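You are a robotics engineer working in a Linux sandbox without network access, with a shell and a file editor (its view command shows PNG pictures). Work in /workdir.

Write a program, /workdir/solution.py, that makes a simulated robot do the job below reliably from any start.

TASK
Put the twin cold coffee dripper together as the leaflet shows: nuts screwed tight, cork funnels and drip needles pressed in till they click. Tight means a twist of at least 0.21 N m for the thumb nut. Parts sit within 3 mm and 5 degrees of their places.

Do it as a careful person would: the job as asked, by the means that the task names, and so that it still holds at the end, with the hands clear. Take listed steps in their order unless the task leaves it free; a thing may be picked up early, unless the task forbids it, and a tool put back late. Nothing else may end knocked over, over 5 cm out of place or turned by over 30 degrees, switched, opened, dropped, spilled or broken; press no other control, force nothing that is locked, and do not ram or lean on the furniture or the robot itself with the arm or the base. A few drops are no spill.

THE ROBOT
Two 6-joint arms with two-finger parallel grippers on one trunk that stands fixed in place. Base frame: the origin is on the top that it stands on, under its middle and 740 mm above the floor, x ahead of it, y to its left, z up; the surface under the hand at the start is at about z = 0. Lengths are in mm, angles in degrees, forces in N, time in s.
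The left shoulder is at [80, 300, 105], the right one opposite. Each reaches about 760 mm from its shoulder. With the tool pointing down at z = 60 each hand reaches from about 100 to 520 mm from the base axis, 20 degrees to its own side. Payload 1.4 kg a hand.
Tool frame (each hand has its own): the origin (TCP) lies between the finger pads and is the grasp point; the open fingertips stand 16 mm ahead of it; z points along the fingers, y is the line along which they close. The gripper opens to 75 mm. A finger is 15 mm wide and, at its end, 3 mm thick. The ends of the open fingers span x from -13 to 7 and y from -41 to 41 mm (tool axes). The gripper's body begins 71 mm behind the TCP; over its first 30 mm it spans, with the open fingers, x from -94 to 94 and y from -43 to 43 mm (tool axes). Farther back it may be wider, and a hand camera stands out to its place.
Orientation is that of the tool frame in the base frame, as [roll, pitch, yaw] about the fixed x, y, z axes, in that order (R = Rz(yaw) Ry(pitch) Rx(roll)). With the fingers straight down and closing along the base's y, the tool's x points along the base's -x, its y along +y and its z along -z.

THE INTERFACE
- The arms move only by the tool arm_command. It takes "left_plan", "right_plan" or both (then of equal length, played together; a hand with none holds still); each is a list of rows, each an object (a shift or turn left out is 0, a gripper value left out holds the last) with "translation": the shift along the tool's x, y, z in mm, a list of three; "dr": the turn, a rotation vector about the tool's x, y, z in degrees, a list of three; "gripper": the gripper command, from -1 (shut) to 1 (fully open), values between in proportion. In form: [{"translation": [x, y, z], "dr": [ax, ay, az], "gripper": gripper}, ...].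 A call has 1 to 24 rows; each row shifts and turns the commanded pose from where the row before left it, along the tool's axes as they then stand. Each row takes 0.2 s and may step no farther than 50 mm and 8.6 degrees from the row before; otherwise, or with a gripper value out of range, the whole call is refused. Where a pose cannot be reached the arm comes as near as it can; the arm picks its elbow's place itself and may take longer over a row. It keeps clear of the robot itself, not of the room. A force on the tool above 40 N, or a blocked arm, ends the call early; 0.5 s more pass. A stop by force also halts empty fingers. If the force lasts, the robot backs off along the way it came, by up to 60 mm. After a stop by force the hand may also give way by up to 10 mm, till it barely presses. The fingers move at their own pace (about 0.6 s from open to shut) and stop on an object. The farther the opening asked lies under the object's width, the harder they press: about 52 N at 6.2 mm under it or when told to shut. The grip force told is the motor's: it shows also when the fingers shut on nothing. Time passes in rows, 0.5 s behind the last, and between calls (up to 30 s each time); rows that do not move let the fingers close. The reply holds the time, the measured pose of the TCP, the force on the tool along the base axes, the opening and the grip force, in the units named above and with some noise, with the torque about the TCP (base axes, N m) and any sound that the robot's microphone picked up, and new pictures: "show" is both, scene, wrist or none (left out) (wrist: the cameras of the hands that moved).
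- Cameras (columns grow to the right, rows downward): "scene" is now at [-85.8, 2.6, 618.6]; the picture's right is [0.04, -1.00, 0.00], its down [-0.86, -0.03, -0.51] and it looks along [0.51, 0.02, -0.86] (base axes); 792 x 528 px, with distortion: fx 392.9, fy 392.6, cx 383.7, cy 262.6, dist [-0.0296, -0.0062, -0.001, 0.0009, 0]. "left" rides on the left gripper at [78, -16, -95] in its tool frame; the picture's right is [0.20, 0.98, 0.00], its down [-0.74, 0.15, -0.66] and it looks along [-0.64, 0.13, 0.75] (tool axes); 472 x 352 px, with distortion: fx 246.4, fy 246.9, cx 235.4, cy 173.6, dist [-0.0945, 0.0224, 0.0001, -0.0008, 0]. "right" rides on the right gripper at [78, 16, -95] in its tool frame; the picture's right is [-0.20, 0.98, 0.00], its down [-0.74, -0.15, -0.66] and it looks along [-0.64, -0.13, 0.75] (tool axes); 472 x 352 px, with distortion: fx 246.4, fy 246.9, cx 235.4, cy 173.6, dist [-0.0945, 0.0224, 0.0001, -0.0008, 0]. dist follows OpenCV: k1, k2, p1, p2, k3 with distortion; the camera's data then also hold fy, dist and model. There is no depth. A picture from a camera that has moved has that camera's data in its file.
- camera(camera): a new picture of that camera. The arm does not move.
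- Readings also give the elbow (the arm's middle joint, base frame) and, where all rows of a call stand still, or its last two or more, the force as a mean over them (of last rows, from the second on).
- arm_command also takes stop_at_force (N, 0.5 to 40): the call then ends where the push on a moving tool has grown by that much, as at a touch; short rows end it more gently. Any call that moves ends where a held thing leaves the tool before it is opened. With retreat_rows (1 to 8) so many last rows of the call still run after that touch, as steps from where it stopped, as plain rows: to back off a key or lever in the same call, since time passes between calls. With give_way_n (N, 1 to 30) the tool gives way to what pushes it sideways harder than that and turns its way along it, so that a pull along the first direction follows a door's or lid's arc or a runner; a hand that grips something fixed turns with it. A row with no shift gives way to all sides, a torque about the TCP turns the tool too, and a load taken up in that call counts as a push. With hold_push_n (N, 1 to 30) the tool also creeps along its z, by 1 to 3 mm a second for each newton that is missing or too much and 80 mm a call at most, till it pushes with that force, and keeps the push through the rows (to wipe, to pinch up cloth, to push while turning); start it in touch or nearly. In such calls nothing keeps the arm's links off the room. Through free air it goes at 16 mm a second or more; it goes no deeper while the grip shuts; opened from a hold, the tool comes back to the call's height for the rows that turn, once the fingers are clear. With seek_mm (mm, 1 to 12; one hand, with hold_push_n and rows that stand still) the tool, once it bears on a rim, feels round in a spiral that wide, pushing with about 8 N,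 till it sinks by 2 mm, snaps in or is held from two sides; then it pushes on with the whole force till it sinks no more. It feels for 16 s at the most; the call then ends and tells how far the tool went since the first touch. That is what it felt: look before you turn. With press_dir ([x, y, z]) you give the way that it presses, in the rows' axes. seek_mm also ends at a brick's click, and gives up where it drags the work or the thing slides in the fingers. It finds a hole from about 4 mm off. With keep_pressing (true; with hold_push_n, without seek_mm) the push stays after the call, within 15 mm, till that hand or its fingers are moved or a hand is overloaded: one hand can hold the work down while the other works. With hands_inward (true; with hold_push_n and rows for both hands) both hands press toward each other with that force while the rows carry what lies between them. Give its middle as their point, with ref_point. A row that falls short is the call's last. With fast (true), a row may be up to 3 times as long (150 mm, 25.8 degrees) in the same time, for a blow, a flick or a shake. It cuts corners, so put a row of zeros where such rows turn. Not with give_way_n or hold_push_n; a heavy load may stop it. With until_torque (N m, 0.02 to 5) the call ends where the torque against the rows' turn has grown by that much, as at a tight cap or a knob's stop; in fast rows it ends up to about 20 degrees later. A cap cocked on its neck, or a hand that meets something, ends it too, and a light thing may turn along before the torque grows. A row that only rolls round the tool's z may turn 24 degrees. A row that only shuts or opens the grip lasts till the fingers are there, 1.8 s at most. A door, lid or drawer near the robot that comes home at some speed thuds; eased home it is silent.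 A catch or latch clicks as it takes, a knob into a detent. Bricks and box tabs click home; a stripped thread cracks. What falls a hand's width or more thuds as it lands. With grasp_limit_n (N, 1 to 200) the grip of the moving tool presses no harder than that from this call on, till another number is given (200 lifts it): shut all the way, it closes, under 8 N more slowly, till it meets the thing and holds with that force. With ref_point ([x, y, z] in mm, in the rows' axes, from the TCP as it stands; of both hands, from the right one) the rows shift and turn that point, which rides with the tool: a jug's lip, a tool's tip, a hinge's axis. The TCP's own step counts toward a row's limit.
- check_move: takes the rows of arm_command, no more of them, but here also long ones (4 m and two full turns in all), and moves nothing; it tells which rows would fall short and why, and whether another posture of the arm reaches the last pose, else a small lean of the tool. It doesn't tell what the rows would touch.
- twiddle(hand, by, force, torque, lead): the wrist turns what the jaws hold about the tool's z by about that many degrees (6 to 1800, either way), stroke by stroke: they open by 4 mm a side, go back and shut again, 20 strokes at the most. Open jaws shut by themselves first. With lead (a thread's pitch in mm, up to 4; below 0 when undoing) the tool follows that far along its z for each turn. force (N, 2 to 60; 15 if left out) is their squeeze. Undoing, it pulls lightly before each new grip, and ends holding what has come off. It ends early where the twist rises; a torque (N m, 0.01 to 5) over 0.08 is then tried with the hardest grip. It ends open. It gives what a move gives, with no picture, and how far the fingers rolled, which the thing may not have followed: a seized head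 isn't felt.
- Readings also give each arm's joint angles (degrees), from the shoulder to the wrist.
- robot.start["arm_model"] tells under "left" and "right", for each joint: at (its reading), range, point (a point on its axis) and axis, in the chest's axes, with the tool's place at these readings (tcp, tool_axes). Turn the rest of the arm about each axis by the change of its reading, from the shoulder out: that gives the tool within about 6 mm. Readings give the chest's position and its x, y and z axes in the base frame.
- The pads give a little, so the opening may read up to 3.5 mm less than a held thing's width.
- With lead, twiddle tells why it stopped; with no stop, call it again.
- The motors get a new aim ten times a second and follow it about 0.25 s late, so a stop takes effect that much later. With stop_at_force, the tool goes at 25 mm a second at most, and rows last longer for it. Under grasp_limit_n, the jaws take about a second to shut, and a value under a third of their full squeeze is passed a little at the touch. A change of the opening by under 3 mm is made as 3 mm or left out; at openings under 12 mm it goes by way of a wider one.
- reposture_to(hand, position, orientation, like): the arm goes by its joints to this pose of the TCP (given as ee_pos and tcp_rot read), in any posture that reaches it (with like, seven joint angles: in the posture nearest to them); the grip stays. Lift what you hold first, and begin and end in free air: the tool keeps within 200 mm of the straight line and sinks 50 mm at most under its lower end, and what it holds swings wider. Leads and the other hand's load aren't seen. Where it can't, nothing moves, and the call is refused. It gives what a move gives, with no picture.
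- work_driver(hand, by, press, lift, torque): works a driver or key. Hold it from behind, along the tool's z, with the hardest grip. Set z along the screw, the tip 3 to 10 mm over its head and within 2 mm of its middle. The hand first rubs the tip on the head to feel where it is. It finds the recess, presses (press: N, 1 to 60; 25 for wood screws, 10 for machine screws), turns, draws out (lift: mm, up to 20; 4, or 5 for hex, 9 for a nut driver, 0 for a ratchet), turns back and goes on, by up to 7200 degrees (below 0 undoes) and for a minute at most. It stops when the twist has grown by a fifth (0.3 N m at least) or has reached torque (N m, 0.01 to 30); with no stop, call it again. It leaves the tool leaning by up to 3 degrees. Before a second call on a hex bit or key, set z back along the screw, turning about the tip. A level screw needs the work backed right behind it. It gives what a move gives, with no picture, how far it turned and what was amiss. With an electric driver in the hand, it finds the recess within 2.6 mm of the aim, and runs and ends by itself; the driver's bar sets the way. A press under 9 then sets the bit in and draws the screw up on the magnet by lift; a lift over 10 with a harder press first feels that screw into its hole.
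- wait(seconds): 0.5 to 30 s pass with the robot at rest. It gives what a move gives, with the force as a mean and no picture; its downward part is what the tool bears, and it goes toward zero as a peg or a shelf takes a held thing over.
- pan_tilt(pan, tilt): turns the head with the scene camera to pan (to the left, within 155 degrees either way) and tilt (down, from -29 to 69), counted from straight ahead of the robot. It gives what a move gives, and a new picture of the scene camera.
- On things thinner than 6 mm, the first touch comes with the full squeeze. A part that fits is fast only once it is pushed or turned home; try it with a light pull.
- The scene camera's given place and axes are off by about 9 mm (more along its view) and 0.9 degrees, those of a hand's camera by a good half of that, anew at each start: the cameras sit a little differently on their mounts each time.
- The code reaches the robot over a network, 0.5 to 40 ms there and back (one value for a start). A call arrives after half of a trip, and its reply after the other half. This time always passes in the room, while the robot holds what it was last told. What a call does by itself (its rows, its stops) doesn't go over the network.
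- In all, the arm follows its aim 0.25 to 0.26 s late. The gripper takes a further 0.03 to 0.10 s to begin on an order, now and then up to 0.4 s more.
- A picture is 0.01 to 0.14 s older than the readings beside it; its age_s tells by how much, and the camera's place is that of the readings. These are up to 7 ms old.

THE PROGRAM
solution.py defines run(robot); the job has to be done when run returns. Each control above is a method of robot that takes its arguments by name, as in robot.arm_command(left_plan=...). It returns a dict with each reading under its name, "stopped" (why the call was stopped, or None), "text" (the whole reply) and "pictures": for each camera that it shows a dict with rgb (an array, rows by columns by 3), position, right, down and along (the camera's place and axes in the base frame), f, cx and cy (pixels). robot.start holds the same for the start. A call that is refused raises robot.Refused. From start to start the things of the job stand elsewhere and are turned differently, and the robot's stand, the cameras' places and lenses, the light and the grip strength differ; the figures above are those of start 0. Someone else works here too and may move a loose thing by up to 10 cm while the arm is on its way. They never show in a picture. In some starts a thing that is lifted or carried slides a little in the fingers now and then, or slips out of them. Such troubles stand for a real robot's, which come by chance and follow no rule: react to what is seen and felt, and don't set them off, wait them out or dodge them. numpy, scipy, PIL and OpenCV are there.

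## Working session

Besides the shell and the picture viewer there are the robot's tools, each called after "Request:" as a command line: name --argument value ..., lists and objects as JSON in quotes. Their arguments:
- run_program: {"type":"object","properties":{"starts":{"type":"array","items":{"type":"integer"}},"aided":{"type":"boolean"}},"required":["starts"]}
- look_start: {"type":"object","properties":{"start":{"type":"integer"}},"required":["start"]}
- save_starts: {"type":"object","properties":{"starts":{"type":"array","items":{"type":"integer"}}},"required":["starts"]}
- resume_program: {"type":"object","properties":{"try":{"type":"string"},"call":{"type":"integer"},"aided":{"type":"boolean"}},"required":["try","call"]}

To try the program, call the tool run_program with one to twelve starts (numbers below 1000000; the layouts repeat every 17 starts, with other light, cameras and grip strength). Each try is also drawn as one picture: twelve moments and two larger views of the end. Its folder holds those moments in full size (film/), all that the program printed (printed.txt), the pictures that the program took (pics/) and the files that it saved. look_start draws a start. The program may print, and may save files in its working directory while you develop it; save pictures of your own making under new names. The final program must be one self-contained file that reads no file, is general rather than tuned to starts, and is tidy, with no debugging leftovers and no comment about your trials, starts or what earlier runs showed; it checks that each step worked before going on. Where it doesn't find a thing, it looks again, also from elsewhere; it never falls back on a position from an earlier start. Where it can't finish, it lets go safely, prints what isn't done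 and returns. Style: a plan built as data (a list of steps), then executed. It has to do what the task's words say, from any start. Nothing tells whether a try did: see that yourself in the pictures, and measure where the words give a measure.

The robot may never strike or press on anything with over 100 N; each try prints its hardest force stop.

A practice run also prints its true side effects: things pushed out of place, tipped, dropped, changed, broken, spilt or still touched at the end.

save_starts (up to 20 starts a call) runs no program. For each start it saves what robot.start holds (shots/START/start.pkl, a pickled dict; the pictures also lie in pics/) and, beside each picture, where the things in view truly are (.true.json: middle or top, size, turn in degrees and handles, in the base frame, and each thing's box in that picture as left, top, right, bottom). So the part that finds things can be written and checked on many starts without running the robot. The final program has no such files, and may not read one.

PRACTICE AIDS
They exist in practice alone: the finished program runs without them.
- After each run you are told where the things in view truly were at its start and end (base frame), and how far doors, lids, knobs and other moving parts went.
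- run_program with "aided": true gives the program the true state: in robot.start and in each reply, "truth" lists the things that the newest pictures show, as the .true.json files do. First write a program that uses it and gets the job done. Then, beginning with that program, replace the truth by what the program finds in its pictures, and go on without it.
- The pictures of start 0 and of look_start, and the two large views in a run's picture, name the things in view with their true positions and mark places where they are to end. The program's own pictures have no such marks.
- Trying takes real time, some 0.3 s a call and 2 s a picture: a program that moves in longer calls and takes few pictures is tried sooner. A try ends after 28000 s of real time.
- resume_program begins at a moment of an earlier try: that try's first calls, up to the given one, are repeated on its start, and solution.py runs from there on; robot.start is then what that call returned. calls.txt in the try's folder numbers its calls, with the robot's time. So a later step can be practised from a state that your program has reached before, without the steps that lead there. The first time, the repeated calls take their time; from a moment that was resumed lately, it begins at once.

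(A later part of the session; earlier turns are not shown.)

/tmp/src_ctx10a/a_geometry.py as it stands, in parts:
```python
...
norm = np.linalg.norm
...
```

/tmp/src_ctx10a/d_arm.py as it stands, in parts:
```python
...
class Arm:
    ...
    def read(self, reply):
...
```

```bash
cd /workdir; cat src/i_workplace.py | tail -5 >/dev/null; grep -h -B12 "come down on something" runs/047_start25/log.txt | cut -c1-220 | head -60; cat dev/harness.py
```

```text
route 6 [-59.69  40.87  53.71  57.54 -28.35 -43.28]
  #577 arm_command left t=1198.6 real=4.7 rows=24 F=[-2.3, 5.1, -5.1] w=75.0 
  #578 arm_command left t=1200.8 real=2.2 rows=8 F=[-1.1, 0.9, 0.5] w=75.0 
review lid [ 441.62 -146.26   -0.  ] [3.81 1.23 0.  ] 0.81
   pic v197_approach.jpg
  #579 arm_command left t=1203.0 real=2.6 rows=8 F=[-3.3, 4.3, -0.8] w=75.0 
review lid [ 445.43 -145.03   -0.  ] [-0.94 -0.38  0.  ] 0.45
pinpoint [ 2.06 -0.1  -1.  ]
   pic v198_look.jpg
   truth lid [445.0, -148.0, 8.0] [0.0, 16.0] tilt 0 yaw 92.0 | believed-true [1.56 2.49] -1.0 tilt 0.0
  #580 arm_command left t=1204.3 real=1.0 rows=3 F=[0.4, -1.2, 1.3] w=75.0 
settle [ 0.45 -1.24 10.8 ] [0.4, -1.2, 1.3]
TROUBLE fit the left lid the left hand has come down on something
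--
take lid [606.17 353.17  -0.  ] left 47.64 42.0 -30.0 to [368.37  21.32 272.  ] 0.0
route 3 [18.38 29.34 73.46 48.29 31.61 38.47]
  #601 arm_command left t=1245.9 real=5.2 rows=21 F=[-3.1, -1.1, -0.1] w=74.7 
review lid [606.17 353.17  -0.  ] [1.68 1.02 0.  ] 0.81
   pic v209_approach.jpg
  #602 arm_command left t=1248.1 real=3.3 rows=8 F=[-4.0, -1.3, -1.2] w=74.7 
review lid [607.84 354.2   -0.  ] [ 0.12 -1.78  0.  ] 0.47
pinpoint [ 0.7  -0.14 -0.47]
   pic v210_look.jpg
   truth lid [607.0, 354.0, 8.0] [0.0, 16.0] tilt 0 yaw -65.0 | believed-true [ 1.66 -1.72] -0.5 tilt 0.0
  #603 arm_command left t=1249.4 real=1.2 rows=3 F=[0.1, 0.5, 1.5] w=74.7 
settle [1.92 0.42 8.96] [0.1, 0.5, 1.5]
TROUBLE fit the right lid the left hand has come down on something
--
route 2 [16.76 20.43 88.64 34.26 26.56 26.51]
  #607 arm_command left t=1259.3 real=4.3 rows=24 F=[0.1, 0.8, 0.8] w=74.7 
  #608 arm_command left t=1260.1 real=1.3 rows=1 F=[1.8, -0.2, 1.1] w=74.7 
review lid [607.96 352.42  -0.  ] [-0.51  2.47  0.  ] 0.83
   pic v211_approach.jpg
  #609 arm_command left t=1262.3 real=2.3 rows=8 F=[-4.8, -1.6, 0.6] w=74.7 
review lid [607.45 354.89  -0.  ] [ 0.85 -2.12  0.  ] 0.43
pinpoint [ 0.52  0.03 -0.4 ]
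   pic v212_look.jpg
   truth lid [607.0, 354.0, 8.0] [0.0, 16.0] tilt 0 yaw -65.0 | believed-true [ 1.83 -1.21] -0.4 tilt 0.0
  #610 arm_command left t=1263.6 real=1.4 rows=3 F=[0.3, 0.6, 1.8] w=74.7 
settle [ 2.01  0.61 10.15] [0.3, 0.6, 1.8]
TROUBLE fit the right lid the left hand has come down on something
--
take lid [608.3  352.77  -0.  ] left 40.98 45.0 -10.0 to [368.37  21.32 272.  ] 0.0
route 2 [12.98 16.5  94.63 28.33 17.53 15.39]
  #614 arm_command left t=1273.3 real=5.6 rows=23 F=[-1.0, 0.0, 1.6] w=74.7 
review lid [608.3  352.77  -0.  ] [-0.57  2.25  0.  ] 0.82
   pic v213_approach.jpg
  #615 arm_command left t=1275.6 real=3.8 rows=8 F=[-3.5, -0.6, -0.9] w=74.7 
review lid [607.74 355.01  -0.  ] [ 0.72 -1.91  0.  ] 0.44
pinpoint [ 0.62  0.08 -0.4 ]
   pic v214_look.jpg
   truth lid [607.0, 354.0, 8.0] [0.0, 16.0] tilt 0 yaw -65.0 | believed-true [ 2.07 -0.82] -0.4 tilt 0.0
  #616 arm_command left t=1276.9 real=1.3 rows=3 F=[0.7, 0.8, 1.4] w=74.7 
settle [0.89 1.6  9.48] [0.7, 0.8, 1.4]
TROUBLE fit the right lid the left hand has come down on something
--
route 2 [15.51 24.13 82.01 39.65 24.43 26.57]
  #620 arm_command left t=1286.8 real=5.2 rows=24 F=[0.8, 0.1, 1.4] w=74.7 
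  #621 arm_command left t=1287.5 real=1.5 rows=1 F=[0.4, -0.8, 0.9] w=74.7 
review lid [608.45 353.1   -0.  ] [-1.38  1.66  0.  ] 0.8
import pickle,time,sys,os,traceback
np.set_printoptions(precision=2,suppress=True,linewidth=250)
NAMES={'coffee flask':'flask','cork funnel':'cork','dripper leg':'leg','dripper shelf':'shelf','thumb nut':'nut','grounds cup':'cup','mesh filter':'filter','water tank':'tank','drip needle':'needle','tank lid':'lid'}
class Log:
    def __init__(s,r,n=0): s.r=r; s.start=r.start; s.Refused=r.Refused; s.f=open('log.txt','w'); s.n=n; s.k=0; s.t0=time.time(); s.truth=[]; s.clock=0; s.y0=0
    def __getattr__(s,n):
        def f(**k):
            t=time.time()
            try: o=getattr(s.r,n)(**k)
            except s.r.Refused as e: s.say('  REFUSED',n,e);raise
            s.n+=1;s.clock=o.get('clock',s.clock)
            if o.get('pictures'): s.truth=o.get('truth',[])
            h='left' if 'left_plan' in k or k.get('hand')=='left' or k.get('camera')=='left' else 'right'
            extra={a:b for a,b in o.items() if not a.startswith(('left_','right_','chest','head','text','truth','pictures','clock','left joints','right joints')) and b is not None}
            s.say(f"  #{s.n} {n} {h} t={o.get('clock')} real={time.time()-t:.1f} rows={len(k.get(h+'_plan',[]))} F={o.get(h+'_contact_force')} w={o.get(h+'_grip_width')} {extra or ''}")
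            return o
        return f
    def say(s,*a): print(*[round(x,2) if isinstance(x,float) else x for x in a],file=s.f,flush=True)
def draw(view,things,others=None,S=2,col=(0,255,0),img=None):
    if img is None: img=cv2.resize(view.rgb,None,fx=S,fy=S,interpolation=cv2.INTER_CUBIC)
    for t in things:
        P,_=view.visible_edges(t,things if others is None else others,5)
        for u in view.project(P): cv2.circle(img,tuple(np.round(((u+.5)*S-.5)*8).astype(int)),7,col,-1,cv2.LINE_AA,3)
    return img
class Pk(pickle.Pickler):
    def persistent_id(s,o):
        if o is LOG: return ('log',)
        if isinstance(o,type) and globals().get(o.__name__) is o and o.__module__==Thing.__module__: return ('cls',o.__name__)
        if isinstance(o,Shape):
            for k,v in SHAPES.items():
                if v is o: return ('shape',k)
        if isinstance(o,View): return ('none',)
class Upk(pickle.Unpickler):
    def persistent_load(s,p): return LOG if p[0]=='log' else globals()[p[1]] if p[0]=='cls' else SHAPES[p[1]] if p[0]=='shape' else None
def DEV(tag,*a):
    if tag=='view':
        name,view,things,others=a;LOG.k+=1;f=f'v{LOG.k:03d}_{name}.jpg';cv2.imwrite(f,np.ascontiguousarray(draw(view,things,others)[...,::-1]),[1,88]);LOG.say('   pic',f)
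    elif tag=='truth':
        arm,th=a;c=[t for t in LOG.truth if NAMES.get(t['name'])==th.kind];mid=apply(th.pose,[0,0,th.shape.height/2])
        if c:
            t=min(c,key=lambda t:norm(np.array(t['centre'])-mid));LOG.say('   truth',th.kind,t['centre'],t['foot_top_z'],'tilt',t['tilt'],'yaw',t['yaw'],'| believed-true',mid[:2]-t['centre'][:2],round(th.foot[2]-t['foot_top_z'][0],1),'tilt',round(tilt_of(th.pose),1))
    elif tag=='world':
        LOG.y0=a[0].world.base.foot[1]
        for t in a[0].world.things: LOG.say('   thing',t.kind,t.foot,round(yaw_of(t.pose),1))
        for x in a[0].arms: LOG.say('   errors',x.name,x.errors)
    elif tag=='step':
        job,step=a;f=f'state_{LOG.n}.pkl';c=job.world.clutter;c.field=c.field.astype(np.float16);Pk(open(f,'wb')).dump((job,step));c.field=c.field.astype(float)
        LOG.say('STEP',str(step),f,'sim',LOG.clock,'real',round(time.time()-LOG.t0))
    else: LOG.say(tag,*a)
_run=run
def run(robot):
    global LOG
    conf=eval(open('/workdir/dev/conf.txt').read());LOG=Log(robot)
    try:
        if isinstance(conf.get('resume'),list):
            clock=lambda f:float([l for l in open('/workdir/runs/'+f.split('/')[0]+'/log.txt') if l.startswith('STEP') and f.split('/')[1] in l][0].split()[-3])
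            conf['resume']=min(conf['resume'],key=lambda f:abs(clock(f)-robot.start['clock']))
        if conf.get('resume'):
            LOG.n=int(conf['resume'].split('_')[-1][:-4]);job,step=Upk(open('/workdir/runs/'+conf['resume'],'rb')).load();job.world.clutter.field=job.world.clutter.field.astype(float);job.world.__dict__.setdefault('searched',job.world.lost_at is None)
            for a in job.arms: a.__dict__.setdefault('hold',a.load and HOLDS[a.load.kind])
            plan=build_plan();plan=plan[plan.index(step):][:conf.get('steps',99)]
            if conf.get('exp'): exec(open('/workdir/dev/'+conf['exp']).read(),dict(globals(),job=job,step=step))
            else:
                for st in plan: job.attempt(st)
                job.withdraw()
        else:
            if conf.get('steps'):
                full=build_plan();globals()['build_plan']=lambda:full[:conf['steps']]
            LOG.say('cwd',os.getcwd());dice=np.random.default_rng(int(abs(robot.start['left_ee_pos'][0])*10+abs(robot.start['right_ee_pos'][2])*1e4))
            if dice.random()<conf.get('inspect',0):
                old=Job.seems_seated;Job.seems_seated=lambda *a:old(*a) and False
            _run(LOG)
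    except Exception: LOG.say('CRASH',traceback.format_exc());print('CRASH',traceback.format_exc()[-300:])
    if not conf.get('resume'): LOG.pan_tilt(pan=float(np.degrees(np.arctan2(LOG.y0,450))),tilt=48.)
    LOG.say('FINAL',[(NAMES.get(t['name'],t['name']),t['centre'],t['tilt']) for t in LOG.truth])
    LOG.say('END sim',LOG.clock,'real',round(time.time()-LOG.t0),'cpu',round(time.process_time()),'rss',__import__('resource').getrusage(0).ru_maxrss//1024)
```

```bash
cd /workdir; python3 - <<'E'
import re,glob,numpy as np
for f in sorted(glob.glob('runs/047*/log.txt')):
    seq=[];kind=None
    L=open(f).read().split('\n')
    out=[]
    for l in L:
        if l.startswith('STEP'): kind=l.split()[1:5]
        m=re.match(r'settle \[(.*?)\] (.*)',l)
        if m: seq.append((np.array(m[1].split(),float),m[2]))
        elif not l.startswith('  #') and seq:
            if seq[0][0][2]>6 or len(seq)==3 and np.linalg.norm(seq[-1][0])>3: print(f[5:16],kind[:4],[(s[0].round(0).tolist()) for s in seq],seq[-1][1], l[:7])
            seq=[]
E
```

```text
047_start17 ['fit', 'the', 'left', 'cork'] [[2.0, 1.0, 6.0], [0.0, -0.0, -2.0]] [0.1, -1.8, -0.1] gripped
047_start17 ['fit', 'the', 'right', 'cork'] [[2.0, 1.0, 7.0], [-1.0, 1.0, -1.0]] [1.7, 0.8, 0.6] gripped
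047_start17 ['fit', 'the', 'left', 'leg'] [[-1.0, 1.0, 6.0], [0.0, 0.0, 2.0]] [1.0, 0.7, 1.2] gripped
047_start17 ['fit', 'the', 'shelf', 'state_144.pkl'] [[0.0, 1.0, 6.0], [0.0, 1.0, -0.0]] [0.5, -0.3, 0.4] gripped
047_start17 ['fit', 'the', 'right', 'nut'] [[-1.0, -0.0, 3.0], [-2.0, 1.0, -3.0], [-2.0, 1.0, -3.0]] [-2.3, 0.3, -1.5] gripped
047_start17 ['fit', 'the', 'right', 'nut'] [[-2.0, 4.0, 11.0]] [-0.6, -0.4, 1.7] TROUBLE
047_start17 ['fit', 'the', 'left', 'cup'] [[-1.0, 2.0, 6.0], [-1.0, 0.0, -1.0], [-1.0, -1.0, -2.0]] [-2.2, -0.6, -0.1] gripped
047_start17 ['fit', 'the', 'left', 'filter'] [[-1.0, 1.0, 9.0]] [1.0, -1.1, 0.9] TROUBLE
047_start17 ['fit', 'the', 'left', 'filter'] [[-2.0, -1.0, 9.0]] [0.5, -4.4, 1.1] TROUBLE
047_start17 ['fit', 'the', 'left', 'filter'] [[2.0, -1.0, 9.0]] [-0.2, 1.3, 1.8] TROUBLE
047_start17 ['fit', 'the', 'right', 'filter'] [[1.0, -1.0, 8.0], [1.0, 1.0, 1.0]] [0.7, -0.3, 1.7] gripped
047_start17 ['fit', 'the', 'left', 'tank'] [[1.0, -1.0, 7.0], [-0.0, -1.0, -0.0]] [0.5, -0.4, 1.1] gripped
047_start17 ['fit', 'the', 'right', 'tank'] [[-1.0, 0.0, 14.0]] [0.5, 0.4, 1.7] TROUBLE
047_start17 ['fit', 'the', 'right', 'tank'] [[2.0, -1.0, 11.0]] [-0.2, 0.0, 1.6] TROUBLE
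047_start17 ['fit', 'the', 'left', 'needle'] [[-3.0, 0.0, 9.0]] [0.1, -0.2, 1.4] TROUBLE
047_start17 ['fit', 'the', 'left', 'needle'] [[-1.0, -1.0, 9.0]] [0.0, -1.1, 1.8] TROUBLE
047_start17 ['fit', 'the', 'left', 'needle'] [[1.0, 0.0, 10.0]] [-0.6, 4.3, 1.2] TROUBLE
047_start17 ['fit', 'the', 'left', 'needle'] [[-1.0, -1.0, 9.0]] [-0.1, 0.3, 2.1] TROUBLE
047_start17 ['fit', 'the', 'left', 'needle'] [[2.0, -0.0, 9.0]] [1.5, -0.1, 2.7] TROUBLE
047_start17 ['fit', 'the', 'right', 'needle'] [[-1.0, -1.0, 8.0]] [0.5, -1.8, 0.8] TROUBLE
047_start17 ['fit', 'the', 'right', 'needle'] [[1.0, -0.0, 8.0]] [0.3, 0.1, 1.3] TROUBLE
047_start17 ['fit', 'the', 'right', 'needle'] [[1.0, 1.0, 9.0]] [-0.1, -0.2, 0.8] TROUBLE
047_start17 ['fit', 'the', 'right', 'needle'] [[-1.0, -1.0, 7.0], [-1.0, -0.0, 0.0]] [-0.9, 3.5, 1.1] gripped
047_start18 ['fit', 'the', 'left', 'flask'] [[-1.0, -1.0, 7.0], [-0.0, 1.0, -2.0], [-0.0, 1.0, -2.0]] [0.3, 0.8, 1.0] gripped
047_start18 ['fit', 'the', 'right', 'cork'] [[-0.0, 3.0, -3.0], [-2.0, 1.0, -3.0], [-1.0, -3.0, -3.0]] [-5.2, 0.0, -3.2] TROUBLE
047_start18 ['fit', 'the', 'right', 'cork'] [[1.0, 2.0, 8.0]] [0.1, 0.4, 0.9] TROUBLE
047_start20 ['fit', 'the', 'right', 'flask'] [[-0.0, -0.0, 7.0], [0.0, -0.0, -0.0]] [-0.1, 0.2, 1.2] gripped
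047_start20 ['fit', 'the', 'right', 'cork'] [[3.0, -2.0, 9.0]] [0.6, 0.0, 3.1] TROUBLE
047_start20 ['fit', 'the', 'right', 'cork'] [[-1.0, -3.0, 7.0], [-1.0, -1.0, 0.0], [-1.0, 0.0, -2.0]] [-1.7, 0.4, -0.2] gripped
047_start21 ['fit', 'the', 'left', 'flask'] [[-0.0, 0.0, 4.0], [0.0, 1.0, 4.0], [0.0, 1.0, 3.0]] [-3.3, -1.4, 7.9] gripped
047_start21 ['fit', 'the', 'right', 'flask'] [[1.0, 0.0, 7.0], [1.0, 0.0, 1.0]] [0.3, -2.3, 1.8] gripped
047_start21 ['fit', 'the', 'left', 'leg'] [[0.0, 2.0, 6.0], [-2.0, 0.0, -3.0], [-1.0, -0.0, -3.0]] [-3.1, -1.3, -2.5] gripped
047_start21 ['fit', 'the', 'left', 'nut'] [[1.0, 1.0, 10.0]] [0.6, 0.7, 1.8] TROUBLE
047_start21 ['fit', 'the', 'right', 'nut'] [[-1.0, 2.0, 10.0]] [-0.3, -2.4, 0.7] TROUBLE
047_start21 ['fit', 'the', 'right', 'filter'] [[0.0, -3.0, 10.0]] [2.4, -0.8, 2.5] TROUBLE
047_start21 ['fit', 'the', 'right', 'filter'] [[3.0, 1.0, 13.0]] [0.4, 0.2, 2.4] TROUBLE
047_start21 ['fit', 'the', 'right', 'filter'] [[1.0, 1.0, 11.0]] [-0.3, 0.3, 1.6] TROUBLE
047_start21 ['fit', 'the', 'right', 'filter'] [[1.0, -2.0, 7.0], [-2.0, -0.0, -6.0], [-1.0, 0.0, -4.0]] [-6.7, 0.5, -1.3] gripped
047_start21 ['fit', 'the', 'left', 'tank'] [[2.0, 0.0, 7.0], [-0.0, -0.0, -0.0]] [0.3, 0.0, 2.2] gripped
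047_start21 ['fit', 'the', 'right', 'tank'] [[2.0, 4.0, 8.0]] [0.9, 0.5, 2.1] TROUBLE
047_start21 ['fit', 'the', 'right', 'tank'] [[0.0, 2.0, 11.0]] [-1.9, 0.5, 1.8] TROUBLE
047_start21 ['fit', 'the', 'right', 'tank'] [[2.0, -1.0, 9.0]] [2.0, -0.7, 2.7] TROUBLE
047_start21 ['fit', 'the', 'right', 'tank'] [[1.0, -2.0, 13.0]] [-0.9, -0.1, 1.3] TROUBLE
047_start21 ['fit', 'the', 'right', 'tank'] [[-0.0, 1.0, 12.0]] [0.8, -0.7, 2.3] TROUBLE
047_start21 ['fit', 'the', 'right', 'tank'] [[1.0, -1.0, 11.0]] [0.1, -0.6, 1.0] TROUBLE
047_start21 ['fit', 'the', 'right', 'tank'] [[-0.0, 1.0, 11.0]] [1.1, 0.6, 1.3] TROUBLE
047_start21 ['fit', 'the', 'right', 'tank'] [[-1.0, 1.0, 12.0]] [1.4, -0.4, 1.7] TROUBLE
047_start22 ['fit', 'the', 'right', 'flask'] [[2.0, -0.0, 6.0], [-0.0, -0.0, 0.0]] [1.6, -3.7, 1.9] gripped
047_start22 ['fit', 'the', 'left', 'cork'] [[2.0, -0.0, 6.0], [1.0, 0.0, -1.0]] [0.9, -1.2, 1.3] gripped
047_start22 ['fit', 'the', 'right', 'leg'] [[0.0, -2.0, 7.0], [-0.0, 1.0, -2.0]] [-2.6, 1.8, -0.6] gripped
047_start23 ['fit', 'the', 'left', 'flask'] [[-1.0, 2.0, 7.0], [-1.0, 0.0, -0.0]] [-0.1, 0.0, 1.0] gripped
047_start23 ['fit', 'the', 'right', 'flask'] [[1.0, -0.0, 10.0]] [-0.6, -1.9, 1.6] TROUBLE
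047_start23 ['fit', 'the', 'right', 'flask'] [[-0.0, 1.0, 7.0], [-1.0, 0.0, 0.0]] [-1.0, -0.7, 1.8] gripped
047_start23 ['fit', 'the', 'right', 'flask'] [[2.0, -4.0, 18.0]] [-0.9, -1.8, 6.0] TROUBLE
047_start23 ['fit', 'the', 'right', 'flask'] [[7.0, -15.0, 63.0]] [-1.7, -6.8, 18.5] TROUBLE
047_start23 ['fit', 'the', 'right', 'flask'] [[8.0, -18.0, 61.0]] [-2.7, -9.1, 19.7] TROUBLE
047_start23 ['fit', 'the', 'right', 'flask'] [[-1.0, 1.0, 8.0], [-0.0, 1.0, -1.0]] [0.8, 1.5, 1.5] gripped
047_start23 ['fit', 'the', 'right', 'cork'] [[-1.0, 2.0, 7.0], [-1.0, 0.0, -1.0]] [-0.6, -2.8, 0.5] gripped
047_start24 ['fit', 'the', 'right', 'flask'] [[-1.0, -0.0, 8.0], [-0.0, 0.0, -0.0]] [-3.0, 5.1, 0.0] gripped
047_start25 ['fit', 'the', 'right', 'cork'] [[1.0, -2.0, 6.0], [-0.0, -0.0, -0.0]] [-3.6, -1.4, 0.4] gripped
047_start25 ['fit', 'the', 'shelf', 'state_147.pkl'] [[0.0, -1.0, 6.0], [-0.0, 1.0, -1.0]] [0.6, 1.1, 0.9] gripped
047_start25 ['fit', 'the', 'left', 'cup'] [[-0.0, 1.0, 7.0], [-1.0, 0.0, 0.0]] [-0.4, -1.4, 1.9] gripped
047_start25 ['fit', 'the', 'left', 'filter'] [[-2.0, 2.0, 5.0], [-1.0, 2.0, -0.0], [-0.0, 0.0, -3.0]] [-1.7, -1.0, -0.1] gripped
047_start25 ['fit', 'the', 'right', 'filter'] [[-1.0, -1.0, 7.0], [-1.0, -0.0, 0.0]] [-3.9, -1.9, 0.5] gripped
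047_start25 ['fit', 'the', 'right', 'tank'] [[0.0, 0.0, 8.0], [-1.0, 1.0, -2.0], [-1.0, 1.0, -2.0]] [-0.5, 0.8, 0.4] gripped
047_start25 ['fit', 'the', 'left', 'needle'] [[1.0, -1.0, 7.0], [1.0, 1.0, -0.0]] [1.0, 0.3, 1.1] gripped
047_start25 ['fit', 'the', 'right', 'needle'] [[-1.0, -1.0, 8.0], [-1.0, 1.0, 0.0]] [-1.8, 2.3, 0.1] gripped
047_start25 ['fit', 'the', 'left', 'lid'] [[0.0, -1.0, 11.0]] [0.4, -1.2, 1.3] TROUBLE
047_start25 ['fit', 'the', 'right', 'lid'] [[2.0, 0.0, 9.0]] [0.1, 0.5, 1.5] TROUBLE
047_start25 ['fit', 'the', 'right', 'lid'] [[2.0, 1.0, 10.0]] [0.3, 0.6, 1.8] TROUBLE
047_start25 ['fit', 'the', 'right', 'lid'] [[1.0, 2.0, 9.0]] [0.7, 0.8, 1.4] TROUBLE
047_start25 ['fit', 'the', 'right', 'lid'] [[2.0, 1.0, 10.0]] [-0.2, -0.5, 1.2] TROUBLE
047_start25 ['fit', 'the', 'right', 'lid'] [[2.0, 1.0, 10.0]] [-0.1, 0.1, 2.2] TROUBLE
047_start25 ['fit', 'the', 'right', 'lid'] [[0.0, 4.0, 9.0]] [2.7, 1.5, 1.2] TROUBLE
047_start25 ['fit', 'the', 'right', 'lid'] [[0.0, 1.0, 9.0]] [0.4, 0.4, 1.2] TROUBLE
047_start25 ['fit', 'the', 'right', 'lid'] [[2.0, 0.0, 9.0]] [-0.4, 0.4, 1.5] TROUBLE
047_start26 ['fit', 'the', 'left', 'leg'] [[0.0, 1.0, 6.0], [1.0, 0.0, 0.0]] [0.0, 0.0, 1.1] gripped
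047_start26 ['fit', 'the', 'right', 'cup'] [[4.0, 4.0, 6.0], [4.0, 2.0, 0.0], [-0.0, 1.0, -3.0]] [4.9, -2.6, 0.3] gripped
047_start26 ['fit', 'the', 'left', 'filter'] [[2.0, 7.0, 8.0]] [-1.3, 1.0, 2.3] TROUBLE
047_start26 ['fit', 'the', 'left', 'filter'] [[1.0, -0.0, 8.0], [-0.0, -0.0, -1.0]] [-4.7, -1.0, -0.4] gripped
047_start26 ['fit', 'the', 'right', 'filter'] [[1.0, -0.0, 7.0], [-1.0, -0.0, -2.0], [-0.0, 1.0, -2.0]] [-5.9, 1.8, -0.5] gripped
047_start26 ['fit', 'the', 'left', 'tank'] [[1.0, 1.0, 8.0]] [0.4, 0.4, 1.4] TROUBLE
047_start26 ['fit', 'the', 'left', 'tank'] [[-0.0, -1.0, 9.0]] [1.9, -1.2, 1.8] TROUBLE
047_start26 ['fit', 'the', 'left', 'tank'] [[1.0, 0.0, 7.0], [0.0, -0.0, 0.0]] [1.2, 0.5, 2.1] gripped
047_start26 ['fit', 'the', 'right', 'tank'] [[-1.0, -1.0, -1.0], [0.0, -1.0, -4.0], [-0.0, -0.0, -3.0]] [3.2, -3.6, 1.1] gripped
047_start26 ['fit', 'the', 'left', 'needle'] [[-0.0, -1.0, 4.0], [-0.0, 1.0, -3.0], [-0.0, 0.0, -3.0]] [-0.4, -0.9, -1.0] gripped
047_start26 ['fit', 'the', 'left', 'lid'] [[0.0, -2.0, 7.0], [0.0, -1.0, -1.0]] [-2.6, 1.0, 1.7] gripped
047_start26 ['fit', 'the', 'right', 'lid'] [[-1.0, 0.0, 8.0], [1.0, 1.0, 4.0], [-1.0, -0.0, -3.0]] [-10.2, -6.1, 0.4] gripped
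```

```bash
cd /workdir; awk '/STEP fit the left leg/{c++} c>=1' runs/047_start20/log.txt | grep -v "^  #" | cut -c1-220 | head -60; cat src/f_survey.py
```

```text
STEP fit the left leg state_117.pkl sim 307.6 real 439
take leg [484.35 314.94   4.  ] left 56.19 18.0 0.61 to [363.85 379.23   8.  ] 0.0
route 1 [ 3.06 23.58 56.89 78.34  1.48  2.82]
review leg [484.35 314.94   4.  ] [-2.7   1.27  0.  ] 0.61
review lid [477.66 401.8   -0.  ] [-2.97  0.69 -0.  ] 0.84
   pic v053_approach.jpg
review leg [481.65 316.21   4.  ] [0.4  0.46 0.  ] 0.62
pinpoint [ 0.04 -0.06 -0.22]
   pic v054_look.jpg
   truth leg [490.0, 320.0, 76.0] [4.0, 148.0] tilt 0 yaw -90.0 | believed-true [-7.91 -3.39] -0.2 tilt 0.0
settle [-0.55 -0.42  4.92] [1.9, 0.3, 1.7]
settle [-0.49  0.14  0.21] [1.9, 0.3, 0.5]
gripped 15.2 [-0.73 -0.15  0.29  0.09  0.11  0.04]
inhand [ 0.15 -0.11 -0.26 -0.06 -0.19 -0.1 ] 100.09 [-0.12 -0.12 -0.03  0.12 -2.7  -0.17] 92.18
   truth leg [465.0, 319.0, 168.0] [95.0, 241.0] tilt 2 yaw -90.0 | believed-true [-8.09 -3.58] 2.0 tilt 1.4
   pic v055_inhand.jpg
bring 27.0 0.31
route 3 [18.09 -1.45 87.21 73.82  6.17 17.45]
inhand [ 0.51 -0.02 -0.17 -0.11  0.12 -0.02] 103.05 [ 0.1  -0.1  -3.92  0.08 -1.55 -0.1 ] 91.0
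   truth leg [343.0, 384.0, 174.0] [101.0, 247.0] tilt 1 yaw -90.0 | believed-true [-7.63 -5.74] 2.2 tilt 1.2
   pic v056_inhand.jpg
inhand [ 1.4   0.02 -0.89 -0.16  0.07 -0.1 ] 102.78 [-0.49 -0.13  3.72  0.03 -3.64 -0.14] 95.19
   truth leg [371.0, 385.0, 108.0] [36.0, 180.0] tilt 0 yaw -90.0 | believed-true [-8.25 -5.78] 0.5 tilt 0.2
   pic v057_inhand.jpg
locate [-1.5   0.26 -0.46  0.05 -0.4   0.1 ] 0.84 {('flask', 50.0): array([ 1.4 , -0.25])}
   pic v058_seat.jpg
goal [0. 0. 0.] [-1.5   0.26 -0.47  0.05 -0.4   0.1 ]
poise [-1.17  0.2   1.44]
poise [-1.59 -0.4  -1.96]
poise [-0.01  0.1   0.58]
lower [-1.92  0.12 12.17  0.18 -0.06  0.13] 10 12.5
lower [-0.96  0.29  1.15  0.18 -0.16  0.24] -2.0 3.0
locate [-1.11  1.19 -0.42 -0.07  0.35  0.22] 0.85 {}
   pic v059_seat.jpg
VERIFY fit the left leg [ 1.54  0.03  0.22  0.19 -0.98  0.  ] 0.59 0.58
   pic v060_verify.jpg
   truth leg [370.0, 385.0, 80.0] [8.0, 152.0] tilt 0 yaw -90.0 | believed-true [-6.15 -5.77] -0.0 tilt 0.0
route 1 [ 39.36 -13.62  90.01  82.    21.78 -99.46]
route 1 [ 32.83 -21.53  96.64  72.99  19.91  -3.58]
free 0 [363.93 379.56  80.44] 0.0 [np.float64(55.62973291384256), np.float64(58.45634136222179)]
free 0 [363.64 379.48  80.17] 0.75 [np.float64(57.38119461159538), np.float64(56.84501025105563)]
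free 0 [363.64 379.46  80.13] 0.8 [np.float64(57.37588323318089), np.float64(56.69318513712712)]
examined leg [363.85 379.23  80.  ] [363.93 379.56  80.44] 0.0 0.45
   truth leg [370.0, 385.0, 80.0] [8.0, 152.0] tilt 0 yaw -90.0 | believed-true [-6.07 -5.44] 0.4 tilt 0.0
   pic v061_examine.jpg
   pic v062_examine.jpg
lost leg [363.85 379.23   8.  ]
TROUBLE fit the left leg the leg is not in its place
STEP fit the left leg state_137.pkl sim 349.9 real 497
search ['leg'] [363.85 379.23  42.  ]
route 1 [ 35.67  -0.78 101.9   69.96  17.74 -81.82]
   pic v063_search.jpg
fallen leg [(np.float64(0.65), array([363.95, 381.67,  80.  ]), 0), (np.float64(0.65), array([363.77, 383.57,  72.  ]), 0), (np.float64(0.27), array([364.13, 380.57,  96.  ]), 0), (np.float64(0.09), array([378.18, 414.29
route 1 [ 39.86 -13.25  89.71  82.1   21.94 -98.95]
route 1 [ 33.46 -21.2   96.42  73.07  20.21  -3.  ]
free 0 [363.77 379.45  80.75] 0.0 [np.float64(54.377379008258416), np.float64(56.70993122095159)]
free 0 [363.33 379.31  80.19] 1.15 [np.float64(58.34269220074604), np.float64(53.68766096596654)]
free 0 [363.35 379.32  80.04] 1.22 [np.float64(58.28030035876479), np.float64(53.72133474508271)]
examined leg [363.95 381.67  80.  ] [363.77 379.45  80.75] 0.0 0.44
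   truth leg [370.0, 385.0, 80.0] [8.0, 152.0] tilt 0 yaw -90.0 | believed-true [-6.23 -5.55] 0.8 tilt 0.0


# ---------------------------------------------------------------------------
# What stands where
# ---------------------------------------------------------------------------
# Things that lie ready in a fixed arrangement: the height at which each stands, and what it holds.
FIXTURES = {
    "base": (0, []),
    "shelf": (12, []),
    "leg rack": (0, [("leg", shift(0, side * 50, 4)) for side in (1, -1)]),
    "needle rack": (0, [("needle", shift(0, side * 28, 8)) for side in (1, -1)]),
}
LOOSE_KINDS = ("tank", "cork", "filter", "lid", "flask", "cup", "nut")  # these stand on the bare table
FLAT_KINDS = (*FIXTURES, "shelf rest")
SURE = {"cup": 0.46, "flask": 0.28, "tank": 0.42}  # credit from which a find counts, where it is less than usual
VIEW_WOBBLE = [0.6, 0.6, 0.6, 0.12, 0.12, 0.12]  # how far one view may be from what its carrier tells


def sure(kind):
    return SURE.get(kind, 0.58)


def vacant(places, things, gap):
    """Which places on the table are at least so far from the things."""
    free = np.ones(len(places), bool)
    for thing in things:
        free &= thing.distance(places * [1, 1, 0] + UP * (thing.foot[2] + 0.6 * thing.shape.height)) > gap
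    return free


def fit_together(views, things, carriers, reaches, move_things=True):
    """Fit the errors of the cameras' carriers, and the places of the things, to all the views at once."""
    poses = [thing.pose for thing in things]
    freedoms = [[15, 15] + [2] * (not thing.shape.round) for thing in things] if move_things else []
    spreads = [carrier.ERROR_SPREAD for carrier in carriers] + [VIEW_WOBBLE] * len(views) + freedoms
    ends = np.cumsum([len(spread) for spread in spreads])
    last = [None] * len(spreads)

    def assign(values):
        parts = np.split(values, ends[:-1])
        changed = [not np.array_equal(part, old) for part, old in zip(parts, last)]
        last[:] = parts
        for carrier, errors in zip(carriers, parts):
            carrier.errors = errors
        for k, view in enumerate(views, len(carriers)):
            if changed[k] or any(changed[:len(carriers)]):
                view.pose = view.carrier.camera(view.reading) @ nudge(parts[k])
        for k, (thing, pose, _) in enumerate(zip(things, poses, freedoms), len(carriers) + len(views)):
            if changed[k]:
                thing.pose = pose @ standing(*parts[k][:2], 0, *parts[k][2:])

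    start = np.zeros(ends[-1])
    start[:ends[len(carriers) - 1]] = np.concatenate([carrier.errors for carrier in carriers])
    pairs = [(view, thing) for view in views for thing in things if len(view.visible_edges(thing, things)[0]) > 10]
    if pairs:
        adjust(pairs, things, assign, np.concatenate(spreads), reaches, start)


def overall_agreement(view, things, others):
    """The share of all the things' edges that a view bears out."""
    shares, counts = np.transpose([view.agreement(thing, others) for thing in things])
    return shares @ counts / max(counts.sum(), 150)


def locate_camera(view, things, target, spread):
    """Correct the pose of a view by the things that it shows, which lie around a target."""
    poses = [thing.pose for thing in things]
    frame = shift(*target - view.eye) @ view.pose
    step = align([view], things, things, frame, spread, (5, 4, 3, 2), search=True)
    for thing, pose in zip(things, poses):
        thing.pose = pose
    view.pose = inv(frame @ nudge(step) @ inv(frame)) @ view.pose


def calibrate(arm, views):
    """Set an arm's errors so that they explain where its camera was found to be."""
    def misfit(errors):
        arm.errors = errors
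        offs = [difference(view.pose, arm.camera(view.reading), view.eye + 300 * view.pose[:3, 2]) for view in views]
        return np.r_[(np.array(offs) / [2, 2, 2, 0.5, 0.5, 0.5]).ravel(), errors / arm.ERROR_SPREAD]

    arm.errors = least_squares(misfit, arm.errors, max_nfev=8).x


def bare_table(view, things):
    """Which pixels show nothing but the table, and which tell nothing because something known is in front."""
    light, red, blue = cv2.split(cv2.GaussianBlur(view.colours(things), (0, 0), 1.5))
    odd = (np.abs(red) > 0.04) | (np.abs(blue) > 0.05) | (blue - red > 0.04) | (light < -0.7) | (light > 0.4)
    odd |= norm(cv2.GaussianBlur(view.grain, (0, 0), 1.0), axis=2) > 0.5
    known = copy(view)
    known.masked = view.masked.copy()
    for thing in things + ROBOT_BODY[1:]:
        known.mask_hull(apply(thing.pose, thing.shape.surface), 7)
    covered = known.masked > 0
    wide = cv2.morphologyEx(np.uint8(~odd | covered), cv2.MORPH_OPEN, cv2.getStructuringElement(cv2.MORPH_ELLIPSE, (15, 15)))
    return (cv2.dilate(wide * ~covered, np.ones((5, 5))) > 0) & ~covered, covered


class Clutter:
    """Whatever else stands on the table: columns on the places that are not bare, as high as they could be."""

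    CELL, CORNER, COUNT = 10.0, np.array([0.0, -900.0, 0.0]), (86, 181, 46)
    TALLEST = 190.0  # in the working area; behind it the leaflets rise higher, leaning back
    BACK, SLOPE = 510.0, 2.2

    def __init__(self, views, things):
        points = self.CORNER + self.CELL * np.moveaxis(np.indices(self.COUNT), 0, -1)
        clear, seen = np.zeros((2, *self.COUNT), bool)
        for view in views:
            bare, covered = bare_table(view, things)
            pixels, shown = view.spots(points)
            clear |= shown & (sample(np.float32(bare), pixels) > 0.5)
            seen |= shown & (sample(np.float32(covered), pixels) < 0.5)
        x, height = points[:, :1, :1, 0], points[..., 2]
        taken = ndimage.binary_opening(seen[..., 0] & ~clear[..., 0] & (x[..., 0] > 50), np.ones((3, 3)))
        taken |= ndimage.binary_closing(taken, np.ones((1, 14))) & ~clear[..., 0] & (x[..., 0] > self.BACK)
        possible = taken[..., None] & ~clear & (height <= np.where(x > self.BACK, self.SLOPE * (x - self.BACK), self.TALLEST))
        solid = np.cumsum(possible[..., ::-1], -1)[..., ::-1] > 0
        self.field = self.CELL * (ndimage.distance_transform_edt(~solid) - ndimage.distance_transform_edt(solid))

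    def near(self, points, reach):
        return points[..., 0] > 0

    def distance(self, points):
        index = np.moveaxis((points - self.CORNER) / self.CELL, -1, 0)
        return ndimage.map_coordinates(self.field, index, order=1, mode="nearest") - self.CELL / 2


class World:
    """The things on the table, as far as they have been seen."""

    def __init__(self):
        self.things = []
        self.hints = []  # (credit, thing) for places that deserve a closer look
        self.lost_at = None  # where the last thing went missing
        self.searched = True  # since then
        self.overviews = []  # scene views from before anything was touched
        self.first_seen = []  # the things as they stood when they were found
        self.clutter = None
        self.fitted = {}  # by kind and place

    def of_kind(self, kind):
        return [thing for thing in self.things if thing.kind == kind]

    @property
    def base(self):
        return self.of_kind("base")[0]

    def seat(self, kind, place):
        return self.base.pose @ shift(0, place, SEATS[kind].height)

    def missing(self, kinds=LOOSE_KINDS):
        return [kind for kind in kinds if len(self.of_kind(kind)) < len(SEATS[kind].places)]

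    def level_at(self, place):
        """The height of the top of whatever is under a place."""
        heights = np.arange(0, place[2], 3.0)
        column = np.c_[np.tile(place[:2], (len(heights), 1)), heights]
        return heights[np.min([thing.distance(column) for thing in self.things], 0) < 4].max(initial=0.0)

    def on_base(self, thing):
        return self.base.distance(thing.middle * [1, 1, 0] + 10 * UP) < 10

    def astray(self, thing):
        """Whether a part that is not fitted lies in the way, or does not stand straight."""
        return tilt_of(thing.pose) > 0.5 or self.on_base(thing)

    def near_base(self, places, reach=500):
        return np.abs(apply(inv(self.base.pose), places)[..., 1]) < reach

    def add(self, thing):
        self.things.append(thing)
        self.first_seen.append(thing if thing.kind in FIXTURES else copy(thing))

    def lose(self, thing):
        DEV("lost", thing.kind, thing.foot)
        self.things.remove(thing)
        self.lost_at, self.searched = thing.middle, False

    def map_clutter(self):
        self.first_seen = [copy(thing) for thing in self.first_seen]
        self.clutter = Clutter(self.overviews, self.first_seen)

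    def find_fixtures(self, view):
        """Add the fixtures that a scene view shows; tells whether all are known now."""
        colours = view.colours(self.things)
        for kind, (z, contents) in FIXTURES.items():
            if self.of_kind(kind):
                continue
            if kind == "base":
                yaws, wanted = np.arange(-45, 46, 3.0), on_table
            else:
                yaws = yaw_of(self.base.pose) + np.arange(-24, 25, 3.0)
                wanted = lambda places: self.near_base(places) & vacant(places, self.things, 15)
            finds = find(view, colours, kind, [standing(0, 0, z, yaw) for yaw in yaws], wanted, self.things, most=3)
            DEV("fixture", kind, [(score, thing.foot) for score, thing in finds])
            if not finds or finds[0][0] < 0.5:
                return False
            fixture = finds[0][1]
            for thing in [fixture] + [Thing(name, fixture.pose @ place) for name, place in contents]:
                self.add(thing)
            fit_together([view], self.things, [view.carrier], (3, 2, 1.5))
        return True

    def find_missing(self, view):
        """Add the loose things that a view shows and that are not known yet."""
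        colours = view.colours(self.things) if self.missing() else None
        for kind in self.missing():
            wanted = lambda places: self.near_base(places) & vacant(places, self.things + ROBOT_BODY, 12)
            for score, thing in find(view, colours, kind, [np.eye(4)], wanted, self.things):
                if not vacant(thing.foot[None], self.things, 12)[0]:
                    continue
                if score > sure(kind) and kind in self.missing():
                    DEV("found", kind, thing.foot, score)
                    self.add(thing)
                elif score > 0.65 * sure(kind):
                    self.hints.append((score / sure(kind), thing))

    def find_fallen(self, view, kind):
        """What in a view could be a missing part, wherever and however it has come to rest; the likeliest first."""
        colours = view.colours(self.things)

        def free(middles):
            room = np.min([thing.distance(middles) for thing in self.things + ROBOT_BODY], 0)
            return (room > 3) & view.unhidden(middles, opaque(self.things))

        finds = find(view, colours, kind, all_stances(kind, 0), free, self.things)
        for flat in self.things:
            top = flat.foot[2] + flat.shape.height
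            if flat.kind in FLAT_KINDS and flat.distance(np.r_[self.lost_at[:2], top]) < 70:
                over = lambda middles: free(middles) & (flat.distance(middles * [1, 1, 0] + top * UP) < 3)
                finds += find(view, colours, kind, all_stances(kind, top), over, self.things, most=3)
        homes = [self.of_kind(rack)[0].pose @ place for rack in FIXTURES for held, place in FIXTURES[rack][1] if held == kind]
        for pose in homes + [self.seat(kind, place) for place in SEATS[kind].places]:
            if all(norm(pose[:3, 3] - other.foot) > 20 for other in self.of_kind(kind)):
                thing = Thing(kind, pose)
                finds.append((refit(view.suited_to(kind), likeness(colours, kind), thing, self.things) or 0.0, thing))
        finds.sort(key=lambda item: -item[0])
        DEV("fallen", kind, [(round(credit, 2), thing.middle, round(tilt_of(thing.pose))) for credit, thing in finds[:4]])
        return [thing for credit, thing in finds if credit > 0.6 * sure(kind)]

    def review(self, view, things):
        """Bring the places of things up to date with a view, and lose those that are gone; tells whether all were as known."""
        colours, as_known = view.colours(self.things), True
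        for thing in things:
            trial = copy(thing)
            others = [other for other in self.things if other is not thing]
            if view.unhidden(apply(thing.pose, LOOKS[thing.kind].probes), others).mean() < 0.7:
                continue
            credit = refit(view.suited_to(thing.kind), likeness(colours, thing.kind), trial, others, spread=5)
            DEV("review", thing.kind, thing.foot, trial.foot - thing.foot, credit)
            if credit is not None and credit > 0.6 * sure(thing.kind):
                as_known &= norm(trial.foot - thing.foot) < 8
                thing.pose = trial.pose
            elif credit is not None and credit < 0.4 * sure(thing.kind):
                as_known = False
                self.lose(thing)
        return as_known

    def next_look(self, kinds, views, tried):
        """Where to look for missing things: at the best hint, or where the views show least of the table."""
        self.hints = [(credit, thing) for credit, thing in self.hints if vacant(thing.foot[None], self.things, 12)[0]]
        wanted = [hint for hint in self.hints if hint[1].kind in kinds]
        if wanted:
            place = max(wanted, key=lambda hint: hint[0])[1].foot
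            self.hints = [hint for hint in self.hints if norm(hint[1].foot - place) > 40]
            return place
        places = np.array([(x, y, 10) for x in range(30, 700, 20) for y in range(-780, 781, 20)], float)
        places = places[self.near_base(places, 420) & vacant(places, self.things + ROBOT_BODY, 20)]
        looks = sum(view.unhidden(places, self.things) * min(1, 450 / norm(view.eye - places, axis=1).min()) for view in views)
        looks = looks + sum(norm(places - place, axis=1) < 70 for place in tried)
        need = np.exp(-3.0 * looks) * np.where(self.clutter.distance(places) > -25, 1, 0.02)
        if self.lost_at is not None:
            need *= 1 + 40 * np.exp(-(norm((places - self.lost_at)[:, :2], axis=1) / 120) ** 4)
        return places[(np.exp(-norm(places[:, None] - places, axis=2) / 60) @ need).argmax()]
```

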